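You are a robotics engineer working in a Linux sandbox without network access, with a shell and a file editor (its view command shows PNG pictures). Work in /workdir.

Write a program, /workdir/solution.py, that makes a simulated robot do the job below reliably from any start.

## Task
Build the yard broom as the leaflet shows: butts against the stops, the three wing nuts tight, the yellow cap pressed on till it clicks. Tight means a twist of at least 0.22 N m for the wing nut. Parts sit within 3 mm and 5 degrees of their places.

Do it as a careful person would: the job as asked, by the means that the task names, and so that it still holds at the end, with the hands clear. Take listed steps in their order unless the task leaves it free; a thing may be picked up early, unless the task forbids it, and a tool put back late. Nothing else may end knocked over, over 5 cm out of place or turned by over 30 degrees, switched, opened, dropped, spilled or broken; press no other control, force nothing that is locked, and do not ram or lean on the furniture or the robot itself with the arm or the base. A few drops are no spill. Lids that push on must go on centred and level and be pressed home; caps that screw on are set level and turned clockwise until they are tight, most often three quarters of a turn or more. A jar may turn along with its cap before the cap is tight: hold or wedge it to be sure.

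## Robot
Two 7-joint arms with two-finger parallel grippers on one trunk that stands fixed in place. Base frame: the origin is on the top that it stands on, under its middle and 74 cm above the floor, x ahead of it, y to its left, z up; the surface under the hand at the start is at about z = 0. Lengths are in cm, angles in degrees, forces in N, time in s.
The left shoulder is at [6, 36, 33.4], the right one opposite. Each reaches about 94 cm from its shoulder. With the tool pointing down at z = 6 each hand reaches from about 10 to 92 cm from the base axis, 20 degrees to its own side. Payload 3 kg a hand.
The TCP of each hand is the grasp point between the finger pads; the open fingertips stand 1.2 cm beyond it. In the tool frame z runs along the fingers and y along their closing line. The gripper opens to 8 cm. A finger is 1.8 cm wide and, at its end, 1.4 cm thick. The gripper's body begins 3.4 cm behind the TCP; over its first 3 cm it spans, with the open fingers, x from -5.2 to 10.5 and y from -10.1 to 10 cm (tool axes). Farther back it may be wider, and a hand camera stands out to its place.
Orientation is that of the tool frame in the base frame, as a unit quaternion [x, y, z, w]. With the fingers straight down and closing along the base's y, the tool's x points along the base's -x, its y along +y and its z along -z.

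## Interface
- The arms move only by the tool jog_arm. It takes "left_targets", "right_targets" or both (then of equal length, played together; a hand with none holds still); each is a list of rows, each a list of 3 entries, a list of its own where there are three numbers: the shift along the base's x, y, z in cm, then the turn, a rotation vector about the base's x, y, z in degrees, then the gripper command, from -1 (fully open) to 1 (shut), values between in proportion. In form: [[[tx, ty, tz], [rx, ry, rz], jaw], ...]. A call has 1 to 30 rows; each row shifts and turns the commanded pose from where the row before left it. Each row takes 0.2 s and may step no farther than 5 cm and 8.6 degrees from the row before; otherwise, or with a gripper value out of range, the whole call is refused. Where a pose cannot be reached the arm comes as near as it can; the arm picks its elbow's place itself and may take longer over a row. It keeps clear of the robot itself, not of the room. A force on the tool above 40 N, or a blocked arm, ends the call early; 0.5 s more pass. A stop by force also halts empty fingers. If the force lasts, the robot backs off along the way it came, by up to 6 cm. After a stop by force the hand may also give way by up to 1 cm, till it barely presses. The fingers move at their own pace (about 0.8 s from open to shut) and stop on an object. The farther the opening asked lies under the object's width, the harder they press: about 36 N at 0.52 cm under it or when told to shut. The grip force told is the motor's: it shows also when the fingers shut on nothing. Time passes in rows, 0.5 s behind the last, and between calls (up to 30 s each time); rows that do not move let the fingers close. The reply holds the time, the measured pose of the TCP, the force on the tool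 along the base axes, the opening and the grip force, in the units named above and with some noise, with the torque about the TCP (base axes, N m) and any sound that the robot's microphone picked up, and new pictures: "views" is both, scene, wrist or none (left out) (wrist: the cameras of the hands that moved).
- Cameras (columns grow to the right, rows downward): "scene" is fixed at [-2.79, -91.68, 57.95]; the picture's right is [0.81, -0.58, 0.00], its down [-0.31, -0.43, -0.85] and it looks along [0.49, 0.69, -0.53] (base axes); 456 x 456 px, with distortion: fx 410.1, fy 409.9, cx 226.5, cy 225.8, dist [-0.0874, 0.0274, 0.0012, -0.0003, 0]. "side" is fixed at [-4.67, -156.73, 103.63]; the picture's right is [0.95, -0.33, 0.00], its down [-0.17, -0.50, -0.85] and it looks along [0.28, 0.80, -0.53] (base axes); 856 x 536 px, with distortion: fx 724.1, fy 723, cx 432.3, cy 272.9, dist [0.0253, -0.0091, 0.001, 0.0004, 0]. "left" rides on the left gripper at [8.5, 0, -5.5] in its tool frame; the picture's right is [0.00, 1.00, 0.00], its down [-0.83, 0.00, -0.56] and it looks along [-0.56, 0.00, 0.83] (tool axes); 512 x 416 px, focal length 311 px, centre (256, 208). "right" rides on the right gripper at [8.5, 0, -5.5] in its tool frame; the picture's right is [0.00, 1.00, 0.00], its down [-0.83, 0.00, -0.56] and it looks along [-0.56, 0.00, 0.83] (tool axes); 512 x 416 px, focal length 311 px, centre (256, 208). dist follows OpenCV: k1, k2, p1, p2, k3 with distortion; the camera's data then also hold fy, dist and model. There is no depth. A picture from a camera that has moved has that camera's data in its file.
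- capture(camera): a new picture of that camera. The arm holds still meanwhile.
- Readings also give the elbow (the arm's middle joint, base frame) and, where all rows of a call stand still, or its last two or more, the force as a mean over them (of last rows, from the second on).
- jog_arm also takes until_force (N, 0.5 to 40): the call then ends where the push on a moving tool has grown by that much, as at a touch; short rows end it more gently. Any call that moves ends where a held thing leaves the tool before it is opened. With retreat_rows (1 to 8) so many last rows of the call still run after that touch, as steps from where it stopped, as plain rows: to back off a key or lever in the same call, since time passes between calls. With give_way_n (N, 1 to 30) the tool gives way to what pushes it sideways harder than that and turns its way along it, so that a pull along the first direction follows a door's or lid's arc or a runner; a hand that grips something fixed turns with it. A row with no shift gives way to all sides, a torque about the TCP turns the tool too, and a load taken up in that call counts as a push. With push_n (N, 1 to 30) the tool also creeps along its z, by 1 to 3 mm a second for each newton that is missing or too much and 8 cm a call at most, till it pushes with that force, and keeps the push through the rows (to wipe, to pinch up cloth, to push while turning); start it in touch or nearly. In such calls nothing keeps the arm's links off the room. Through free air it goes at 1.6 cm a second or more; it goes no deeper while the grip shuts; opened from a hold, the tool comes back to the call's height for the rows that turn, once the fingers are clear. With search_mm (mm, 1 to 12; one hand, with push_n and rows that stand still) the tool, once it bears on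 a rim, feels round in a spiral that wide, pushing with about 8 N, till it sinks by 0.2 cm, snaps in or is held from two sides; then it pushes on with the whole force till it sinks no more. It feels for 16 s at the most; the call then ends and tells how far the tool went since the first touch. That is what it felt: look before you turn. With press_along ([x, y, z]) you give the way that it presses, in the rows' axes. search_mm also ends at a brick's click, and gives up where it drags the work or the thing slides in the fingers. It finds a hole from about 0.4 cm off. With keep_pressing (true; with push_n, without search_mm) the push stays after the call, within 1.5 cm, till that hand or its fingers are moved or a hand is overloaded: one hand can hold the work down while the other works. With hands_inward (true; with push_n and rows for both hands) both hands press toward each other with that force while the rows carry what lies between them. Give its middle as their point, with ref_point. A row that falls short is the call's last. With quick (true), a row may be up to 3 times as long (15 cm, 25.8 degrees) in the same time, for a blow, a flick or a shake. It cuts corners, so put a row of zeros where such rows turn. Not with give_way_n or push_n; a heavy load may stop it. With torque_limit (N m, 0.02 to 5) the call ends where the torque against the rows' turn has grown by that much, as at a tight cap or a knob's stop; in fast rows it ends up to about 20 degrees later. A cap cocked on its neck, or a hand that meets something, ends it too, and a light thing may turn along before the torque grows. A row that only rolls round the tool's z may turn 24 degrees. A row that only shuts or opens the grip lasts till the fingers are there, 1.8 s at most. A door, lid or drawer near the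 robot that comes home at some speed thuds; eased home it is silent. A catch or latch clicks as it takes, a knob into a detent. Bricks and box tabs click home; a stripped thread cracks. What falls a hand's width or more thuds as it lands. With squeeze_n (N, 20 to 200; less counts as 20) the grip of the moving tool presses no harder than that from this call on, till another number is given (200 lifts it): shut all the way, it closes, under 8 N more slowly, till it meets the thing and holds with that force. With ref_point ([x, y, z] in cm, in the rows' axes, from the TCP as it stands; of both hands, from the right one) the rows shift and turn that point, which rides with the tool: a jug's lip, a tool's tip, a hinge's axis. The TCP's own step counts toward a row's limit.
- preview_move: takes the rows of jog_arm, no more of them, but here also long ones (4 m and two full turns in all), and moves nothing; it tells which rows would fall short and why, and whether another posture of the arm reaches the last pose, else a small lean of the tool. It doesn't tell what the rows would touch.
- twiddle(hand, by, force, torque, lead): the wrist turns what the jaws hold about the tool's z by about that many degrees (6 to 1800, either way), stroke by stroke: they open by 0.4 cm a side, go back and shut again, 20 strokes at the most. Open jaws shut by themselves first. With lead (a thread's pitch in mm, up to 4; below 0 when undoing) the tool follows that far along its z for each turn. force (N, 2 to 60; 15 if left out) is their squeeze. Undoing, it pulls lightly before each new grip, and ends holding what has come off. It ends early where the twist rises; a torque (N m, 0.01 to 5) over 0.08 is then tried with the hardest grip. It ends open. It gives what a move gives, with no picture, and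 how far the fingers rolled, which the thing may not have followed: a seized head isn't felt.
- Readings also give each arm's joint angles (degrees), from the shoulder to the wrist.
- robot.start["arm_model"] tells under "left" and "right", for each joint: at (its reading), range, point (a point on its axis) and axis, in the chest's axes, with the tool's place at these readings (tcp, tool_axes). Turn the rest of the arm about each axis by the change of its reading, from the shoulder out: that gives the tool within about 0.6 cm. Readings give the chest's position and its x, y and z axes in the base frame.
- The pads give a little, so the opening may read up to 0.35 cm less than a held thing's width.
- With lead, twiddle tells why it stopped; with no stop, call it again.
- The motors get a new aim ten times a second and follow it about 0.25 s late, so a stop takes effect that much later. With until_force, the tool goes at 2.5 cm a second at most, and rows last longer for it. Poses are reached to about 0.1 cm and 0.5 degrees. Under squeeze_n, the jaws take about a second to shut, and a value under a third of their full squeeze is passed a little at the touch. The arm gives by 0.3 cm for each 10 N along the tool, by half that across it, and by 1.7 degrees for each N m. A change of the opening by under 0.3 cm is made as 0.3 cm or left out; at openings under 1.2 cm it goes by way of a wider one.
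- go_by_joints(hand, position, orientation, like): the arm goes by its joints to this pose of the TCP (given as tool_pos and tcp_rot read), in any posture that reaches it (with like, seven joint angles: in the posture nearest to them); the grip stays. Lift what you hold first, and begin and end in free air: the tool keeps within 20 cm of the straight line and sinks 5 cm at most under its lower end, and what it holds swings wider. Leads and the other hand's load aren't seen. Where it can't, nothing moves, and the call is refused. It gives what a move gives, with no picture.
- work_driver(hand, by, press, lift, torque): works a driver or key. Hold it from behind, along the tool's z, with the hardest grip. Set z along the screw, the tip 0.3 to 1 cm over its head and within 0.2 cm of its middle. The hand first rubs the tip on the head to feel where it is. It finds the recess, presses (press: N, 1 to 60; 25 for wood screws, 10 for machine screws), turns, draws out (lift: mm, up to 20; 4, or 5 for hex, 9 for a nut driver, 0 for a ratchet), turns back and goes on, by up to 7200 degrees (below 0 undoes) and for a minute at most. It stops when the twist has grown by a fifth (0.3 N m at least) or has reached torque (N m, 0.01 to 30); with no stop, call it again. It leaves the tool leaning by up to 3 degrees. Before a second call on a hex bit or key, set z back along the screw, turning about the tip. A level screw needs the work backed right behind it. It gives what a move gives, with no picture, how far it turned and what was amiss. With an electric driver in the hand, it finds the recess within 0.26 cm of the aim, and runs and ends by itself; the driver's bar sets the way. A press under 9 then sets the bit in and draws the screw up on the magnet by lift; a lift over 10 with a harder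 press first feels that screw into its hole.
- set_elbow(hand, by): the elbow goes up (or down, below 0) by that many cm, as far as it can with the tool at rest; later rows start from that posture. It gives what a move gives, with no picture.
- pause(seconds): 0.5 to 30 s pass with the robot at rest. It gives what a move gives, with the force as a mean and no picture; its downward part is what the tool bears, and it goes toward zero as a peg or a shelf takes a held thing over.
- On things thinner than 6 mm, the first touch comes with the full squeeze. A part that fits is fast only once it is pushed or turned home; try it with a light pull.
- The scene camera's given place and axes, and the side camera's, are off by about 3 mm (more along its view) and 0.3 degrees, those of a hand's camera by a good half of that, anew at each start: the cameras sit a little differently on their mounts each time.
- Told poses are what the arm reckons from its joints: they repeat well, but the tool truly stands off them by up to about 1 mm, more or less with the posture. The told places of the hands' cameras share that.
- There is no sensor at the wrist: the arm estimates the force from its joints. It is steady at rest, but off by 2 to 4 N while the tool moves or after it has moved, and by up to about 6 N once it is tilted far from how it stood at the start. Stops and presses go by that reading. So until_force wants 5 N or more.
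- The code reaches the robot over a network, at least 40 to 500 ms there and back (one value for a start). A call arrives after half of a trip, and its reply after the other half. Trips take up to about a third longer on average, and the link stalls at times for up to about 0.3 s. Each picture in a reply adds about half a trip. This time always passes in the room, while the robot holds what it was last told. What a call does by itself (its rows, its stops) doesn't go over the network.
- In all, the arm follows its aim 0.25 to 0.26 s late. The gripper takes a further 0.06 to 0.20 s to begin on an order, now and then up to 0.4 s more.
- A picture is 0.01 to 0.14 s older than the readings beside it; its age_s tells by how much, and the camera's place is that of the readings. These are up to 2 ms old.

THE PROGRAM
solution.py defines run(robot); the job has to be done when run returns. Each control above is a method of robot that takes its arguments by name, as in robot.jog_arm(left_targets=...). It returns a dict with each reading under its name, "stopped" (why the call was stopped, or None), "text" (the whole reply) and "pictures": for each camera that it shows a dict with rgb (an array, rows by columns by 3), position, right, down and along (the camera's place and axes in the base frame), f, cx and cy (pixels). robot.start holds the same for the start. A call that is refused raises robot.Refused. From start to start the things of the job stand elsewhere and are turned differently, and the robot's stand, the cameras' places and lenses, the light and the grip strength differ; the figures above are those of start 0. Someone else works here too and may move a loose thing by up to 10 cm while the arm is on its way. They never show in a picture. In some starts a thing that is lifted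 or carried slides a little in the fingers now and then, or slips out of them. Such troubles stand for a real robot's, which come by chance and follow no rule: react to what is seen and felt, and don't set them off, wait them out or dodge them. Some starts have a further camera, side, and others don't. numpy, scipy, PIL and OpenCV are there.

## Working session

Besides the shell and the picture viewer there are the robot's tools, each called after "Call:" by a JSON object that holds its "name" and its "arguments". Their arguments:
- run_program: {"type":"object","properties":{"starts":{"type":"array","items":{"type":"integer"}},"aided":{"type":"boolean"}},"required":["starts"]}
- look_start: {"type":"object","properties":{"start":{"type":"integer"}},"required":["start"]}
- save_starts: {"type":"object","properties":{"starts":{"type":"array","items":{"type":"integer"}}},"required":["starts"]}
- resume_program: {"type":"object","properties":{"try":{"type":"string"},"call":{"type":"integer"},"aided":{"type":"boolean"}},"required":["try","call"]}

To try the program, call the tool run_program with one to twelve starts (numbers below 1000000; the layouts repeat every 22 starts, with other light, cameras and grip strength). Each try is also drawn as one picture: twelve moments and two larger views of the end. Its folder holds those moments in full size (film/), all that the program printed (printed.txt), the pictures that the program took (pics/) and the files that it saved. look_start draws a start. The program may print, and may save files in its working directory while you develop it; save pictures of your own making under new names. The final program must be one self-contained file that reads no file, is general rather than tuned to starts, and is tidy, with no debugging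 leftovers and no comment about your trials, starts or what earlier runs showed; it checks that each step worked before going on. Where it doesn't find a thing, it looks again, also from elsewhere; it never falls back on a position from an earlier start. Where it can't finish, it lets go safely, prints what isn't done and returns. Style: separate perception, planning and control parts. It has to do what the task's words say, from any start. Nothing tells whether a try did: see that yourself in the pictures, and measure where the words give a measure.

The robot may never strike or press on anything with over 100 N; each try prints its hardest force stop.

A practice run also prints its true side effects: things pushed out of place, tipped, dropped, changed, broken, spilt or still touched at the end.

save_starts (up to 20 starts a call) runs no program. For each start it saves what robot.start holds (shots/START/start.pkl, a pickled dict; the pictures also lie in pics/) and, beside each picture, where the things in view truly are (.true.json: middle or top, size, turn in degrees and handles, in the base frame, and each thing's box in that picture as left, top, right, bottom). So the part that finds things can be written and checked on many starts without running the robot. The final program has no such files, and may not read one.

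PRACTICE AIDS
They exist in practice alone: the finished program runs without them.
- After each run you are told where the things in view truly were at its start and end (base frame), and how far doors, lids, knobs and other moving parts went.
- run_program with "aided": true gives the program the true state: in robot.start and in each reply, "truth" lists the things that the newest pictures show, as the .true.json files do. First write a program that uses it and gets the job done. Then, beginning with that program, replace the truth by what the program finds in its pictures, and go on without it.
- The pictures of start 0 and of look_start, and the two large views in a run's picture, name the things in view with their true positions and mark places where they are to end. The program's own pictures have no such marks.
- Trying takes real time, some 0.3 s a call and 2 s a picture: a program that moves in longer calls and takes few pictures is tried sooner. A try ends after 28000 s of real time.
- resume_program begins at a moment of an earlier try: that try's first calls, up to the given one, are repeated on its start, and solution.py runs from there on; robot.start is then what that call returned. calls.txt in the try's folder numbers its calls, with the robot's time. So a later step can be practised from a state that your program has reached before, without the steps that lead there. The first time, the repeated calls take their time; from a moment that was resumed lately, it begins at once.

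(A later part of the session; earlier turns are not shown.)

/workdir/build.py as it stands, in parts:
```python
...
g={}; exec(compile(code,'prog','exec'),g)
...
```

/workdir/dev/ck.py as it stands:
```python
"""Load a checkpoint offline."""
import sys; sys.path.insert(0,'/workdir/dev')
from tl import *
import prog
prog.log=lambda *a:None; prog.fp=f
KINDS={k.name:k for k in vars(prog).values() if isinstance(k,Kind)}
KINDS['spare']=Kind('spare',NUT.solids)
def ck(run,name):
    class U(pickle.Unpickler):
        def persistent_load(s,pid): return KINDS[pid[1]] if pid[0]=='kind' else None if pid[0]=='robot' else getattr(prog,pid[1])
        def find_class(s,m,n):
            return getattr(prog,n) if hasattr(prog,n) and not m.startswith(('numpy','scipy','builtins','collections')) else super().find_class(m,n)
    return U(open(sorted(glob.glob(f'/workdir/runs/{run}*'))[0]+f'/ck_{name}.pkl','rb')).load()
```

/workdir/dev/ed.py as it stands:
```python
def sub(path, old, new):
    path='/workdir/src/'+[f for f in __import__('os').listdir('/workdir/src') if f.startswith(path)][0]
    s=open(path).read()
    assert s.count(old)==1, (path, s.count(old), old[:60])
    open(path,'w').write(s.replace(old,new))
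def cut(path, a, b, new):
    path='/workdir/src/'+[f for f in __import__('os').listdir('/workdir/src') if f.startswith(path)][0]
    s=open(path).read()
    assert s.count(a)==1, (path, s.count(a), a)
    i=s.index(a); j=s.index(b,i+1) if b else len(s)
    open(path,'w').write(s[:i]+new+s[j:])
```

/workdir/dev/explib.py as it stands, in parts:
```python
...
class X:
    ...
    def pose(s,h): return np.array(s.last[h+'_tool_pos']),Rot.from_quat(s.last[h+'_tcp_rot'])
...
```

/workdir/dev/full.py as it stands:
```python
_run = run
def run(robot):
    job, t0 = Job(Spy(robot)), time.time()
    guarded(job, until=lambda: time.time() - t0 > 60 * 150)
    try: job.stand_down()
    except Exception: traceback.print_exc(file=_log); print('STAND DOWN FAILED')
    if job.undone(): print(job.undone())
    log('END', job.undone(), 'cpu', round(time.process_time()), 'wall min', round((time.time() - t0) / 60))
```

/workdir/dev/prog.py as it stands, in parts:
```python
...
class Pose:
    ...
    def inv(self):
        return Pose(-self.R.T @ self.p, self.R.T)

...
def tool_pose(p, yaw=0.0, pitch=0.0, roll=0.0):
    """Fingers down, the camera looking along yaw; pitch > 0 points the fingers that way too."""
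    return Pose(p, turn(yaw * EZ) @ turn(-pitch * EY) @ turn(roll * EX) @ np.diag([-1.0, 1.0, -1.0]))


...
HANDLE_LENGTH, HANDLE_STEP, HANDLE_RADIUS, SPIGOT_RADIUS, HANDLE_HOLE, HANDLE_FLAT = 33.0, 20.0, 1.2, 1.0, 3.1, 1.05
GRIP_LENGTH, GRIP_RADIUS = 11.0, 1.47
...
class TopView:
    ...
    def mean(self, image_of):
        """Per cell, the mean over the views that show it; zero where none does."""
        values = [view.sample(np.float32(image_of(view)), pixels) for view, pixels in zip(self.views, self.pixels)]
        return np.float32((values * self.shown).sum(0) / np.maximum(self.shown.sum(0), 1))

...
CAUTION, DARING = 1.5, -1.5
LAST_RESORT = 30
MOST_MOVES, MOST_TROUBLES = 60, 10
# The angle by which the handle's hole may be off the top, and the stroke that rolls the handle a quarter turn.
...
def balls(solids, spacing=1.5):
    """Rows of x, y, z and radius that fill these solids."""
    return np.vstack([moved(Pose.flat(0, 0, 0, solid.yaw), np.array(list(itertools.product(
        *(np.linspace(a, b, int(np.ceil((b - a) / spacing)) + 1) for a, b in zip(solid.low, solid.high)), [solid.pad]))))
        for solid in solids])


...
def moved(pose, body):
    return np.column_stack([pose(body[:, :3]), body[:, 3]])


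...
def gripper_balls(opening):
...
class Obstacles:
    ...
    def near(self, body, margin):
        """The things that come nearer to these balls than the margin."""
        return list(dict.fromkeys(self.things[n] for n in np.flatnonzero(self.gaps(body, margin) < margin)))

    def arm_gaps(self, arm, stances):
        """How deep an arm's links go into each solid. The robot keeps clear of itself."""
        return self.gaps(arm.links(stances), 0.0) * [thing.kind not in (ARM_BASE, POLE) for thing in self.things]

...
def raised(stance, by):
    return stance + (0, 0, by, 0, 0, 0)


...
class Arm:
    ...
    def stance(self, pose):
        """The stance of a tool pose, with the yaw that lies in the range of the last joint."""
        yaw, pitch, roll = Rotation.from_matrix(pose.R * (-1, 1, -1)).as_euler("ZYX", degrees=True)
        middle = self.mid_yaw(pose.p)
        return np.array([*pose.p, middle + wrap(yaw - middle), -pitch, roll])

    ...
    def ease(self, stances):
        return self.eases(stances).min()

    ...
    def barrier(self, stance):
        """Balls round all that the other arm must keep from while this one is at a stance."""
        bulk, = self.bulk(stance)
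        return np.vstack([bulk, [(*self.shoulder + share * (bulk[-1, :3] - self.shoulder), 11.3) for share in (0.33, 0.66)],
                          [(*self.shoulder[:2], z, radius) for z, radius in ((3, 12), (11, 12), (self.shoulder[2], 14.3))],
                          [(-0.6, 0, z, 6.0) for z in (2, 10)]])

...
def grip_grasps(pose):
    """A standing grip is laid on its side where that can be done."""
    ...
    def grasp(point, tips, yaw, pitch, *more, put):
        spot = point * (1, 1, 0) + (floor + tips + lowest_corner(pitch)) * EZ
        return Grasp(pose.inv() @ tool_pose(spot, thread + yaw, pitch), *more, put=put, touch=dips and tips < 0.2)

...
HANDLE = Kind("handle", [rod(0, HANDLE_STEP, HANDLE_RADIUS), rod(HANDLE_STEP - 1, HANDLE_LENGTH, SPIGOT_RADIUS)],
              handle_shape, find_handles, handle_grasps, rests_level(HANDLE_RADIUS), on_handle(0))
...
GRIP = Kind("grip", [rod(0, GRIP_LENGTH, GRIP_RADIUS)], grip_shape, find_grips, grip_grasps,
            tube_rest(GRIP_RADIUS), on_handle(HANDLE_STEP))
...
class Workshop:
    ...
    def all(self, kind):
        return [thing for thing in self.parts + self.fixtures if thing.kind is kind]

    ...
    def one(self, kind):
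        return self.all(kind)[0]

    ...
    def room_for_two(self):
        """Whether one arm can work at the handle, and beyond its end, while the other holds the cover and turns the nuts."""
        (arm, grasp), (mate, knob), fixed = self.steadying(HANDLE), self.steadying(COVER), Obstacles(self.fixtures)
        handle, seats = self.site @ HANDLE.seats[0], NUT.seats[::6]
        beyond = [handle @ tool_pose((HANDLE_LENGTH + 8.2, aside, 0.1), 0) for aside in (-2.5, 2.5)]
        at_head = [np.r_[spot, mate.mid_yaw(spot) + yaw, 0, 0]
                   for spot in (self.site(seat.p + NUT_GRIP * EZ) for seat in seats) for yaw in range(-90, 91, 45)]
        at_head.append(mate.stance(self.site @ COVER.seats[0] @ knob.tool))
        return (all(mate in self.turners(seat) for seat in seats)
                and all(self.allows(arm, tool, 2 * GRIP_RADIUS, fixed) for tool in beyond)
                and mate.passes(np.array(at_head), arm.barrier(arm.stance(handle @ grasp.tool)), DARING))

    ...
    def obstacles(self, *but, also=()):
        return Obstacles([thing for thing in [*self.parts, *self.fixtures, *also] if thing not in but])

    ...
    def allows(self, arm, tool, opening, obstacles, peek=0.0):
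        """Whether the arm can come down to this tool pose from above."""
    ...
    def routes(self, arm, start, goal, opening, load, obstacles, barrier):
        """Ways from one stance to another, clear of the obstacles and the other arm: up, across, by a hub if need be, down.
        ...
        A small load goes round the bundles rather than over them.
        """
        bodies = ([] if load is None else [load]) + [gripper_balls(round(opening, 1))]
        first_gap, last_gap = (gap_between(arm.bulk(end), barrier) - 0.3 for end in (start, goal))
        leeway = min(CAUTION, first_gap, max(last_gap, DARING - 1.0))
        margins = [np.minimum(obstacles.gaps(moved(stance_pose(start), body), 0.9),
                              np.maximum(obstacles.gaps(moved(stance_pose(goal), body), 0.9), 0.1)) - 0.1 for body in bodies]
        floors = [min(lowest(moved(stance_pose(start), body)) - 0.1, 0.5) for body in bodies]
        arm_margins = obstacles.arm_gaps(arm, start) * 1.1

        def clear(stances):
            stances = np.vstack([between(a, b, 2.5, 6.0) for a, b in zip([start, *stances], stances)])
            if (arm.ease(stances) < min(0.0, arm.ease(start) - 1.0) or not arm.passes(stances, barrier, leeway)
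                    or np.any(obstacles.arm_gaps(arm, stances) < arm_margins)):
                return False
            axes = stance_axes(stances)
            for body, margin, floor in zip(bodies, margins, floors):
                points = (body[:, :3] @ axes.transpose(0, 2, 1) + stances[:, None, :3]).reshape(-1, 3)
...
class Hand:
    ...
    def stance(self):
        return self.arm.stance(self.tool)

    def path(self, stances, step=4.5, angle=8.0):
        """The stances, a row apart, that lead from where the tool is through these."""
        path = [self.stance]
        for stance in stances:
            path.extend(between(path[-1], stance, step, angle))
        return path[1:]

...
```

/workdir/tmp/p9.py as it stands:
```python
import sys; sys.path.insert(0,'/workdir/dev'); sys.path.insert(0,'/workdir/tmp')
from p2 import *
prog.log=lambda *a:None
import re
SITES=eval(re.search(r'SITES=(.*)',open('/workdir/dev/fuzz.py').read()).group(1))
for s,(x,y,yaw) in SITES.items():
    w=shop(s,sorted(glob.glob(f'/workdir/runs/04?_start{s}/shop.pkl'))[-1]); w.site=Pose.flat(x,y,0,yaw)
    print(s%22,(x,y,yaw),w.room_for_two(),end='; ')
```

```bash
cd /workdir; cat > tmp/ed1.py <<'E'
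import sys; sys.path.insert(0,'/workdir/dev')
from ed import *
sub('p40','''        beyond = [handle @ tool_pose((HANDLE_LENGTH + 8.2, aside, 0.1), 0) for aside in (-2.5, 2.5)]
''','''        tools = [handle @ tool_pose((HANDLE_LENGTH + x, y, z), 0) for x, y, z in ((7.7, 0, 0.1), (6.5, 2, 4), (6.5, -2, 4))]
        beyond = np.array([arm.stance(tool) for tool in tools])
''')
sub('p40','''                and all(self.allows(arm, tool, 2 * GRIP_RADIUS, fixed) for tool in beyond)
''','''                and arm.ease(beyond) > 0 and fixed.arm_gaps(arm, beyond).min() > 1.0 - LINK_SLACK
                and not any(fixed.near(moved(tool, gripper_balls(3.0)), 0.8) for tool in tools)
''')
sub('p40','''        arm_margins = obstacles.arm_gaps(arm, start) * 1.1
''','''        arm_margins = np.minimum(obstacles.arm_gaps(arm, start), np.maximum(obstacles.arm_gaps(arm, goal), -LINK_SLACK))
        arm_margins -= 0.5 * (arm_margins < 0)
''')
sub('p40','''LAST_RESORT = 30
''','''# How much of the room that is kept round an arm's links can be given up.
LINK_SLACK = 2.8
LAST_RESORT = 30
''')
E
python3 tmp/ed1.py; python3 build.py full.py; python3 tmp/p9.py; echo; cat > tmp/t4.py <<'E'
import sys; sys.path.insert(0,'/workdir/dev')
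from ck import *
j=ck('049_start122','fail'); w=j.shop; L,R=w.arms
h=w.one(HANDLE).pose; g=w.one(GRIP); grasp=grip_grasps(g.pose)[0]
goal=L.stance(h@tool_pose((40.2,0,4.1),0)); start=raised(L.stance(g.pose@grasp.tool),7)
r=next(w.routes(L,start,goal,0.0,moved(grasp.tool.inv(),balls(GRIP.solids)),w.obstacles(g),R.barrier(R.parking)),None)
print(np.round(r,0) if r else r)
E
python3 tmp/t4.py; N=$(grep -n "^TROUBLE the bundle slipped" runs/049_start122/log.txt | head -1 | cut -d: -f1); grep -n "^TROUBLE\|^found\|^NEXT\|^gauged\|^refit\|^width" runs/049_start122/log.txt | awk -F: -v n=$N '$1>n-12 && $1<n+520' | cut -c1-165
```

```text
10 (43, -17, -34) True; 0 (34, 8, 54) True; 1 (40, 26, 94) True; 2 (41, 8, 94) True; 3 (37, 16, 90) True; 4 (41, 16, 94) True; 5 (33, 10, 74) True; 6 (36, -2, -62) True; 7 (33, -4, -62) True; 8 (41, 16, 98) True; 9 (39, 16, 86) True; 11 (32, 6, 66) False; 12 (37, 10, 50) True; 13 (42, 16, 90) True; 14 (39, 16, 90) True; 15 (39, 2, -54) True; 16 (40, 26, 90) True; 17 (42, 18, 102) True; 18 (40, 18, 94) True; 19 (40, 16, 94) True; 20 (40, 26, 94) True; 21 (42, 16, 98) True; 
[[ 38. -20.  16.  10.   0.   0.]
 [ 62.  43.   6.  53.  -0.   0.]
 [ 62.  43.   6.  53.  -0.   0.]]
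347:width 1.97 expected 2.1
353:TROUBLE the bundle slipped out of the fingers
388:found bundle (25.70,-19.62,0.90 y-43.0 t1.0,-0.0)
402:gauged (25.70,-19.62,0.90 y-43.0 t1.0,-0.0) -> (25.97,-20.00,2.58 y-43.2 t8.0,-0.0) 0.64
403:NEXT bundle right IN [ 59.63 -34.34   1.77 -90.05   1.     0.  ] [ 26.31  -2.42   2.1  232.87  -0.     0.  ] (35.96,10.34,1.50 y-127.1 t0.0,0.0)
416:refit bundle (59.64,-18.36,0.89 y-90.1 t1.0,0.0) -> (59.57,-18.42,0.89 y-89.8 t1.0,0.0) 0.85 0.65
420:width 1.97 expected 2.1
436:refit shell (37.07,9.99,0.00 y54.1 t0.0,0.0) -> (37.06,9.97,-0.00 y54.0 t0.0,0.0) 0.92 0.92
440:NEXT bundle right aside [ 37.45 -30.8    5.39 -43.22   7.96  -0.03] [ 60.13 -38.21   2.08 -58.22  -0.     0.  ] (51.71,-24.61,1.48 y-58.2 t0.0,0.0)
445:refit bundle (25.97,-20.00,2.58 y-43.2 t8.0,-0.0) -> (25.84,-20.17,2.56 y-41.5 t7.9,-0.0) 0.39 0.33
446:TROUBLE the bundle is not where it was
478:found bundle (25.64,-19.70,0.90 y-42.0 t1.0,0.0)
491:gauged (25.64,-19.70,0.90 y-42.0 t1.0,0.0) -> (25.89,-19.75,2.02 y-41.3 t1.5,-0.0) 0.72
492:NEXT bundle right aside [ 42.39 -34.26   3.2  -41.32   1.52  -0.03] [ 63.47 -43.2    2.08 -56.32  -0.     0.  ] (51.27,-24.89,1.48 y-56.3 t0.0,0.0)
504:refit bundle (25.89,-19.75,2.02 y-41.3 t1.5,-0.0) -> (25.99,-20.57,1.97 y-41.2 t1.5,-0.0) 0.84 0.3
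508:width 2.32 expected 2.3
516:refit bundle (51.27,-24.89,0.90 y-56.3 t1.0,0.0) -> (51.17,-24.96,0.90 y-56.6 t1.0,0.0) 0.43 0.3
519:found bundle (50.53,-25.64,3.88 y-58.3 t2.6,0.0)
524:gauged (50.53,-25.64,3.88 y-58.3 t2.6,0.0) -> (49.97,-25.35,1.55 y-58.1 t-0.9,0.1) 0.73
525:NEXT bundle right IN [ 58.42 -38.94   1.91 -58.14  -0.87   0.08] [ 28.6   -4.11   2.1  235.2   -0.     0.  ] (37.73,9.03,1.50 y-124.8 t0.0,0.0)
528:refit bundle (49.97,-25.35,1.55 y-58.1 t-0.9,0.1) -> (49.96,-25.04,1.55 y-58.6 t-0.9,0.1) 0.7 0.62
533:width 1.97 expected 2.1
548:refit shell (37.06,9.97,0.00 y54.0 t0.0,0.0) -> (37.07,9.99,-0.00 y54.0 t0.0,0.0) 0.9 0.9
552:NEXT bundle right IN [ 46.11 -39.61   1.79 -89.9    1.    -0.  ] [ 31.    -5.68   2.1  237.55  -0.     0.  ] (39.58,7.82,1.50 y-122.4 t0.0,0.0)
557:refit bundle (46.08,-23.62,0.91 y-89.9 t1.0,-0.0) -> (46.03,-23.66,0.91 y-89.9 t1.0,-0.0) 0.72 0.65
561:width 1.97 expected 2.1
577:refit shell (37.07,9.99,0.00 y54.0 t0.0,0.0) -> (37.04,10.00,0.00 y53.6 t0.0,0.0) 0.88 0.83
581:NEXT bundle left aside [ 26.64 -27.84   1.55 -90.64   1.     0.01] [ 44.14 -25.25   2.08 -90.64  -0.     0.  ] (44.18,-22.25,1.48 y-90.6 t0.0,0.0)
593:refit bundle (26.67,-24.85,0.90 y-90.6 t1.0,0.0) -> (26.67,-24.85,0.90 y-90.6 t1.0,0.0) 0.0 0.0
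594:TROUBLE the bundle is not where it was
634:found bundle (16.90,-23.46,1.83 y-88.5 t3.0,-0.1)
637:NEXT bundle right IN [ 36.5  -39.61   1.79 -90.18   1.     0.  ] [ 33.31  -7.13   2.1  239.56  -0.     0.  ] (41.41,6.66,1.50 y-120.4 t0.0,0.0)
641:refit bundle (36.55,-23.62,0.91 y-90.2 t1.0,0.0) -> (36.36,-23.67,0.91 y-89.5 t1.0,0.0) 0.77 0.62
645:width 1.97 expected 2.1
660:refit shell (37.04,10.00,0.00 y53.6 t0.0,0.0) -> (37.05,10.02,0.01 y53.6 t0.0,0.0) 0.85 0.79
664:NEXT bundle left aside [ 16.94 -24.62   2.52 -88.44  21.03  -0.06] [ 43.6  -23.46   2.1  -88.44  18.     0.  ] (43.57,-22.26,1.48 y-88.4 t-0.0,0.0)
683:refit bundle (16.90,-23.46,1.83 y-88.5 t3.0,-0.1) -> (17.02,-24.02,1.87 y-88.4 t3.0,-0.1) 0.49 0.33
697:width 0.0 expected 1.8
698:TROUBLE the fingers missed the bundle
735:found bundle (37.14,9.58,0.91 y-135.7 t1.0,0.0)
752:gauged (37.14,9.58,0.91 y-135.7 t1.0,0.0) -> (35.89,9.91,1.67 y-133.5 t3.0,-0.1) 0.43
753:NEXT bundle right aside [ 18.66 -52.59   1.7  -95.36 -31.    -0.01] [ 51.12 -28.1    1.84  39.64 -32.     0.  ] (31.87,-44.05,1.48 y39.6 t-0.0,0.0)
757:refit bundle (20.99,-27.71,0.90 y-95.4 t1.0,-0.0) -> (20.02,-27.52,0.90 y-95.2 t1.0,-0.0) 0.31 0.3
758:TROUBLE the bundle is not where it was
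790:found bundle (16.96,-23.92,0.90 y-89.7 t1.0,-0.0)
791:NEXT bundle right aside [ 17.13 -52.91   1.67 -89.67 -31.    -0.01] [ 54.78 -44.5    1.74  15.33 -32.     0.  ] (26.81,-52.16,1.48 y15.3 t-0.0,0.0)
794:refit bundle (16.96,-23.92,0.90 y-89.7 t1.0,-0.0) -> (16.96,-24.24,0.90 y-89.5 t1.0,-0.0) 0.88 0.3
798:TROUBLE the fingers met something over the bundle
830:found bundle (14.92,-27.63,0.90 y-91.1 t1.0,0.0)
833:NEXT bundle right aside [ 14.44 -52.61   1.7  -91.08 -31.     0.02] [ 53.92 -42.78   1.84 -31.08 -32.     0.  ] (32.51,-29.87,1.48 y-31.1 t-0.0,0.0)
836:refit bundle (14.92,-27.63,0.90 y-91.1 t1.0,0.0) -> (14.95,-27.21,0.90 y-91.1 t1.0,0.0) 0.75 0.3
840:TROUBLE the fingers met something over the bundle
```

```bash
cd /workdir; cat > dev/geo.py <<'E'
"""geo.py: lines 'start | w1x w1y w2x w2y w3x w3y | 8 bundles x y | handle x y grip x y' -> errors in the shell's frame"""
import sys, numpy as np
for line in sys.stdin:
    if not line.strip(): continue
    s,w,b,h=[np.array(p.split(),float) for p in line.split('|')]
    w=w.reshape(3,2); b=b.reshape(-1,2); h=h.reshape(-1,2)
    k=np.argmin(np.linalg.norm(w-w.mean(0),axis=1)); a,c=np.delete(w,k,0); ey=(a-c)/np.linalg.norm(a-c); ex=np.array([ey[1],-ey[0]])
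    if ex@(w[k]-a)<0: ex,ey=-ex,-ey
    o=w.mean(0)+ex*(3.915*2-4.195)/3; loc=lambda p:(p-o)@np.array([ex,ey]).T
    q=loc(b); q=q[np.argsort(q[:,1])]-(52.9,0); ang=np.radians((np.arange(8)-3.5)*2.37)
    print(int(s[0]),'along',np.round(np.linalg.norm(q,axis=1)-70.78,2),'across',np.round(q[:,1]-70.78*np.sin(ang),2),'handle/grip',np.round(loc(h)-[(17.6,0),(26.6,0)],2).ravel())
E
python3 dev/geo.py <<'E'
111|39.1 29.7 49.7 21.6 28.5 21.6|49.1 8.3 43.3 7.7 29.1 8.3 32.0 8.0 34.8 7.7 37.8 7.6 40.4 7.5 46.2 8.0|38.9 43.1 38.9 52.2
112|34.6 13.4 43.2 3.2 22.5 7.8|40.1 -9.6 23.1 -6.3 20.3 -5.4 25.9 -7.2 28.7 -7.9 34.4 -9.0 31.5 -8.5 37.2 -9.4|37.5 26.6 39.5 35.3
113|37.2 19.4 47.7 11.3 26.5 11.3|47.3 -2.0 41.5 -2.6 27.0 -2.3 32.9 -2.7 35.7 -2.7 29.9 -2.6 38.7 -2.7 44.4 -2.4|37.3 32.8 37.3 41.8
136|40.7 19.4 51.8 12.0 30.7 10.6|52.5 -1.6 49.6 -2.1 32.1 -3.1 35.0 -3.1 37.9 -3.2 40.9 -3.0 43.8 -2.8 46.7 -2.7|39.7 32.8 39.1 41.8
115|33.5 12.4 41.4 1.6 21.0 7.5|34.3 -10.7 17.5 -5.4 20.2 -6.5 23.0 -7.5 25.7 -8.4 31.4 -10.1 28.6 -9.3 37.2 -11.2|37.3 25.2 39.8 33.9
117|33.4 -7.3 20.4 -4.1 39.8 4.4|15.3 8.2 25.7 13.4 20.4 11.0 17.8 9.6 28.4 14.5 23.0 12.3 31.1 15.5 33.9 16.3|38.8 -19.6 42.5 -27.9
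120|46.3 -18.9 33.8 -23.5 45.1 -5.6|24.2 -13.3 33.6 1.4 31.6 -1.1 25.5 -10.7 22.9 -15.9 28.5 -5.8 29.9 -3.3 26.9 -8.2|57.7 -26.0 65.4 -30.7
123|42.0 19.3 52.5 11.0 31.3 11.2|40.5 -2.8 31.8 -2.1 34.7 -2.4 49.2 -2.5 37.6 -2.7 46.3 -2.7 52.1 -2.1 43.4 -2.8|42.1 32.7 42.3 41.7
102|41.3 19.5 51.9 11.3 30.7 11.5|48.7 -2.5 42.9 -2.8 31.3 -2.0 34.2 -2.3 37.1 -2.5 51.6 -2.1 40.0 -2.7 45.8 -2.7|41.5 32.9 41.6 42.0
106|38.1 29.6 48.5 21.3 27.3 21.6|48.0 8.1 27.7 8.3 30.6 7.9 33.5 7.7 36.4 7.6 39.3 7.6 42.2 7.4 45.2 7.8|38.1 43.0 38.2 52.0
108|40.1 29.5 30.1 20.7 51.2 22.1|51.7 8.9 48.9 8.4 31.5 7.5 34.4 7.3 37.3 7.3 40.2 7.4 43.1 7.6 46.1 7.9|39.4 43.0 38.9 51.9
E
for s in 113 136 120 102; do echo $s; grep "^SEATS" runs/049_start$s/log.txt | tail -2; done; grep -h "^to go\|^pressed\|^ASKEW" runs/049_start1{11,02}/log.txt | cut -c1-120
```

```text
111 along [ 0.04 -0.01  0.06  0.14  0.04  0.06 -0.01  0.04] across [ 0.21  0.21  0.19  0.16 -0.16 -0.09 -0.21 -0.21] handle/grip [-0.01  0.2   0.09  0.2 ]
112 along [-0.04  0.03  0.    0.01  0.02  0.05  0.01  0.08] across [-0.14 -0.17 -0.27 -0.26 -0.32 -0.36 -0.35 -0.33] handle/grip [ 0.1   0.04  0.02 -0.03]
113 along [0.06 0.11 0.07 0.05 0.05 0.16 0.3  0.36] across [ 0.04  0.04  0.02 -0.1  -0.03 -0.16 -0.07 -0.08] handle/grip [-0.01 -0.17 -0.01 -0.17]
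136 along [0.41 0.35 0.51 0.29 0.3  0.41 0.36 0.52] across [-0.16 -0.14 -0.13 -0.15 -0.17 -0.09 -0.12 -0.13] handle/grip [0.04 0.12 0.06 0.12]
115 along [0.25 0.21 0.2  0.1  0.05 0.06 0.13 0.19] across [0.08 0.1  0.14 0.12 0.23 0.15 0.2  0.19] handle/grip [-0.01 -0.11  0.05 -0.1 ]
117 along [ 0.12  0.04  0.02  0.04 -0.04 -0.    0.06  0.02] across [-0.12 -0.18 -0.15 -0.17 -0.19 -0.2  -0.24 -0.26] handle/grip [0.05 0.03 0.14 0.09]
120 along [ 0.02 -0.05  0.01  0.05 -0.02  0.26  0.22  0.26] across [ 0.24  0.23  0.2   0.14  0.1   0.03 -0.12  0.16] handle/grip [0.03 0.07 0.05 0.2 ]
123 along [-0.07 -0.01 -0.03 -0.03 -0.01  0.03 -0.01  0.07] across [-0.11 -0.11 -0.13 -0.16 -0.19 -0.21 -0.23 -0.23] handle/grip [ 0.06  0.01  0.06 -0.1 ]
102 along [0.21 0.26 0.24 0.24 0.15 0.09 0.14 0.21] across [-0.24 -0.25 -0.27 -0.3  -0.32 -0.35 -0.36 -0.36] handle/grip [-0.01 -0.02  0.09 -0.04]
106 along [ 0.   -0.01  0.18 -0.1  -0.07 -0.01  0.06  0.06] across [-0.05 -0.16 -0.08 -0.1  -0.13 -0.16 -0.17 -0.17] handle/grip [0.02 0.13 0.02 0.16]
108 along [-0.02 -0.06  0.02 -0.01 -0.01  0.01  0.06  0.02] across [ 0.01 -0.07 -0.16 -0.07 -0.09 -0.12 -0.14 -0.17] handle/grip [ 0.12 -0.19  0.03 -0.28]
113
SEATS [0.42, 0.41, 0.11, 0.25, 0.42, 0.32, 0.37, 0.35]
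SEATS [-0.0, -0.01, 0.01, -0.0, 0.01, -0.01, -0.0, 0.02]
136
SEATS [0.56, 0.36, 0.41, 0.4, 0.44, 0.36, 0.06, 0.35]
SEATS [0.02, -0.0, -0.01, 0.01, -0.01, -0.0, 0.01, 0.0]
120
SEATS [0.12, 0.28, 0.37, 0.43, 0.27, 0.22, 0.25, 0.11]
SEATS [0.0, 0.02, -0.0, 0.02, 0.01, -0.0, 0.02, 0.01]
102
SEATS [0.39, 0.5, 0.37, 0.44, 0.56, 0.12, 0.47, 0.32]
SEATS [-0.01, -0.01, 0.01, 0.0, 0.03, -0.01, 0.01, -0.01]
ASKEW 0.008090637128645994
to go grip [0.05 0.   0.  ]
to go cap [ 0.49  0.12 -0.  ]
pressed 22 [ 0.07 -1.54  0.16] [ 0.8  2.  -0.1] snap
to go cap [0.18 0.17 0.01]
ASKEW 0.5107923243749042
ASKEW 0.4584796483443938
ASKEW 0.4326062895553946
ASKEW 0.4123233390211567
ASKEW 0.3948223532530051
ASKEW 0.34037996456845576
ASKEW 0.3375930115917925
ASKEW 0.265866339151728
ASKEW -0.8457961931513864
ASKEW -0.8412293336193386
ASKEW 0.21267942971755366
ASKEW -0.2982144817013648
to go grip [0.03 0.   0.  ]
to go cap [0.61 0.05 0.01]
pressed 22 [ 0.03 -1.6   0.08] [-0.9 -1.2 -0.6] snap
to go cap [0.26 0.07 0.02]
ASKEW -0.14346844794491176
```

```bash
cd /workdir; for s in 136 113 102; do echo == $s; N=$(grep -n "^SEATS" runs/049_start$s/log.txt | tail -1 | cut -d: -f1); grep -n "^refit shell\|^refit cover\|^NEXT.* IN \|^tight after\|^ASKEW\|^to go\|^pressed\|^TROUBLE" runs/049_start$s/log.txt | awk -F: -v n=$N '$1>=n-2' | sed -E 's/^([0-9]+):refit (shell|cover).*-> \(([-0-9.]+),([-0-9.]+),([-0-9.]+) y([-0-9.]+).*/\2 \3,\4,\6/; s/^[0-9]+:NEXT ([a-z]+).*/\n[\1]/; s/^[0-9]+:tight.*/T/; s/^[0-9]+:(ASKEW .....).*/\1/; s/^[0-9]+:(to go [a-z]*|pressed).*/\1/' | tr '\n' ' ' | sed 's/ \[/\n[/g; s/shell /s/g; s/cover /c/g'; echo; done
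```

```text
== 136
s41.02,15.11,93.6 
[clamp] s41.31,15.23,93.5 
[handle] s41.32,15.24,93.7 
[cover] s41.32,15.26,93.5 c47.94,63.83,-82.2 c41.26,15.31,93.3 
[washer] c41.28,15.37,93.5 
[washer] c41.32,15.30,93.3 c41.33,15.30,93.3 
[washer] c41.23,15.34,93.6 
[wing] c41.09,15.26,93.6 
[wing] c41.25,15.28,93.1 
[wing] c41.20,15.25,92.6 c41.29,15.41,91.6 ASKEW 0.747 c41.00,15.23,91.6 c41.22,15.31,91.6 ASKEW -0.97 c40.94,15.21,91.6 c41.19,15.34,91.7 ASKEW -0.34 c41.00,15.24,91.7 T c40.95,15.17,90.4 T c40.90,15.31,90.5 T c40.94,15.22,90.6 T c40.95,15.20,90.6 T c40.90,15.21,90.6 T c41.07,15.31,90.5 
[grip] c40.67,15.84,93.6 to go grip 
[cap] c40.65,15.87,93.8 to go cap pressed to go cap c41.22,15.22,94.1 ASKEW -0.19 
== 113
s37.02,15.29,89.9 
[clamp] s36.89,15.44,89.9 
[handle] s36.97,15.30,89.9 
[cover] s36.90,15.46,89.9 c55.24,66.43,120.8 c37.02,15.50,90.0 
[washer] c37.01,15.51,90.1 
[washer] c36.99,15.44,89.9 
[washer] c36.93,15.44,90.0 
[wing] c37.11,15.36,90.2 c37.13,15.36,90.3 824:TROUBLE the fingers missed the wing nut 
[wing] c37.11,15.38,89.4 
[wing] c37.11,15.36,89.3 c36.73,15.23,88.8 ASKEW 0.987 c36.82,15.05,88.9 c36.71,15.20,88.8 ASKEW -0.30 c36.85,14.97,88.9 T c36.92,14.97,88.6 T c37.08,14.98,88.2 T c37.11,15.00,88.1 T c37.19,15.08,88.2 T c37.13,15.04,88.1 T c36.95,15.18,88.1 
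[grip] c37.17,15.90,89.5 to go grip 
[cap] c37.18,15.89,89.6 to go cap pressed to go cap c37.14,15.38,89.6 ASKEW 0.054 
== 102
s41.16,15.33,90.2 
[clamp] s40.96,15.31,90.6 
[handle] s40.99,15.29,90.5 631:TROUBLE the handle is not where it was 
[handle] s41.00,15.30,90.5 
[cover] s41.03,15.37,90.5 c53.70,64.54,40.2 c41.13,15.44,90.6 
[washer] c41.06,15.48,91.0 
[washer] c41.09,15.39,90.7 
[washer] c41.03,15.41,90.9 
[wing] c40.91,15.39,90.8 
[wing] c41.33,15.61,89.8 c41.33,15.62,89.9 
[wing] c41.22,15.46,89.5 c41.17,15.48,89.6 c41.07,15.59,88.5 ASKEW 0.337 c41.34,15.65,88.4 c41.23,15.59,88.5 ASKEW 0.265 c41.33,15.66,88.4 c41.22,15.62,88.4 ASKEW -0.84 c41.33,15.67,88.2 c41.18,15.60,88.5 ASKEW -0.84 c41.27,15.67,88.4 c41.18,15.60,88.4 ASKEW 0.212 c41.28,15.64,88.3 c41.14,15.60,88.5 ASKEW -0.29 c41.27,15.60,88.1 T c41.35,15.65,88.0 T c41.35,15.55,87.9 T c41.37,15.56,87.1 T c41.36,15.58,87.2 T c41.37,15.47,87.3 T c41.00,15.54,87.4 
[grip] 1403:TROUBLE the grip is not where it was 
[grip] 1449:TROUBLE the grip is not where it was 
[grip] c41.25,16.14,89.4 to go grip 
[cap] c41.27,16.13,89.3 to go cap pressed to go cap c41.21,15.27,89.7 ASKEW -0.14 
```

```bash
cd /workdir; grep -v " ok " fuzz/a.txt | cut -d'|' -f1; wc -l fuzz/a.txt; ps aux | grep python | head
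```

```text
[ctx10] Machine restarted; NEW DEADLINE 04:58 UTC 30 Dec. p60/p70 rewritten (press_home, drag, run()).
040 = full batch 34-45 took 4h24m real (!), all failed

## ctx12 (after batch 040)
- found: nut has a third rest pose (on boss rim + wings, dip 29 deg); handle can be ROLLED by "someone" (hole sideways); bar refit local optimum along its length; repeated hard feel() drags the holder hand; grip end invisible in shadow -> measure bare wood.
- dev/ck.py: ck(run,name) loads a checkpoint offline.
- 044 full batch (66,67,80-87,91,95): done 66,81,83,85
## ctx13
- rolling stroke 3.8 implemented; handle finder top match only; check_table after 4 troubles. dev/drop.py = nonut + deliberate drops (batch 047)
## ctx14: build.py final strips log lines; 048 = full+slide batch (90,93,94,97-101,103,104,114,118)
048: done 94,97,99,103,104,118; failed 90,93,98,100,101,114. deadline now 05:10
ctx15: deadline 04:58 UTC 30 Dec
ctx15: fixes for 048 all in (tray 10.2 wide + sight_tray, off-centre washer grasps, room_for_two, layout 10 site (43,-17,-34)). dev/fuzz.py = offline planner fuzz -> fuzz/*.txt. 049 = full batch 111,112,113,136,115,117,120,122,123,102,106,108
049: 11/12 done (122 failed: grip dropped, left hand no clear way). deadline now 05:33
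9 fuzz/a.txt
agent    12201  0.0  0.0   4320  2616 ?        S    19:59   0:00 grep python
```

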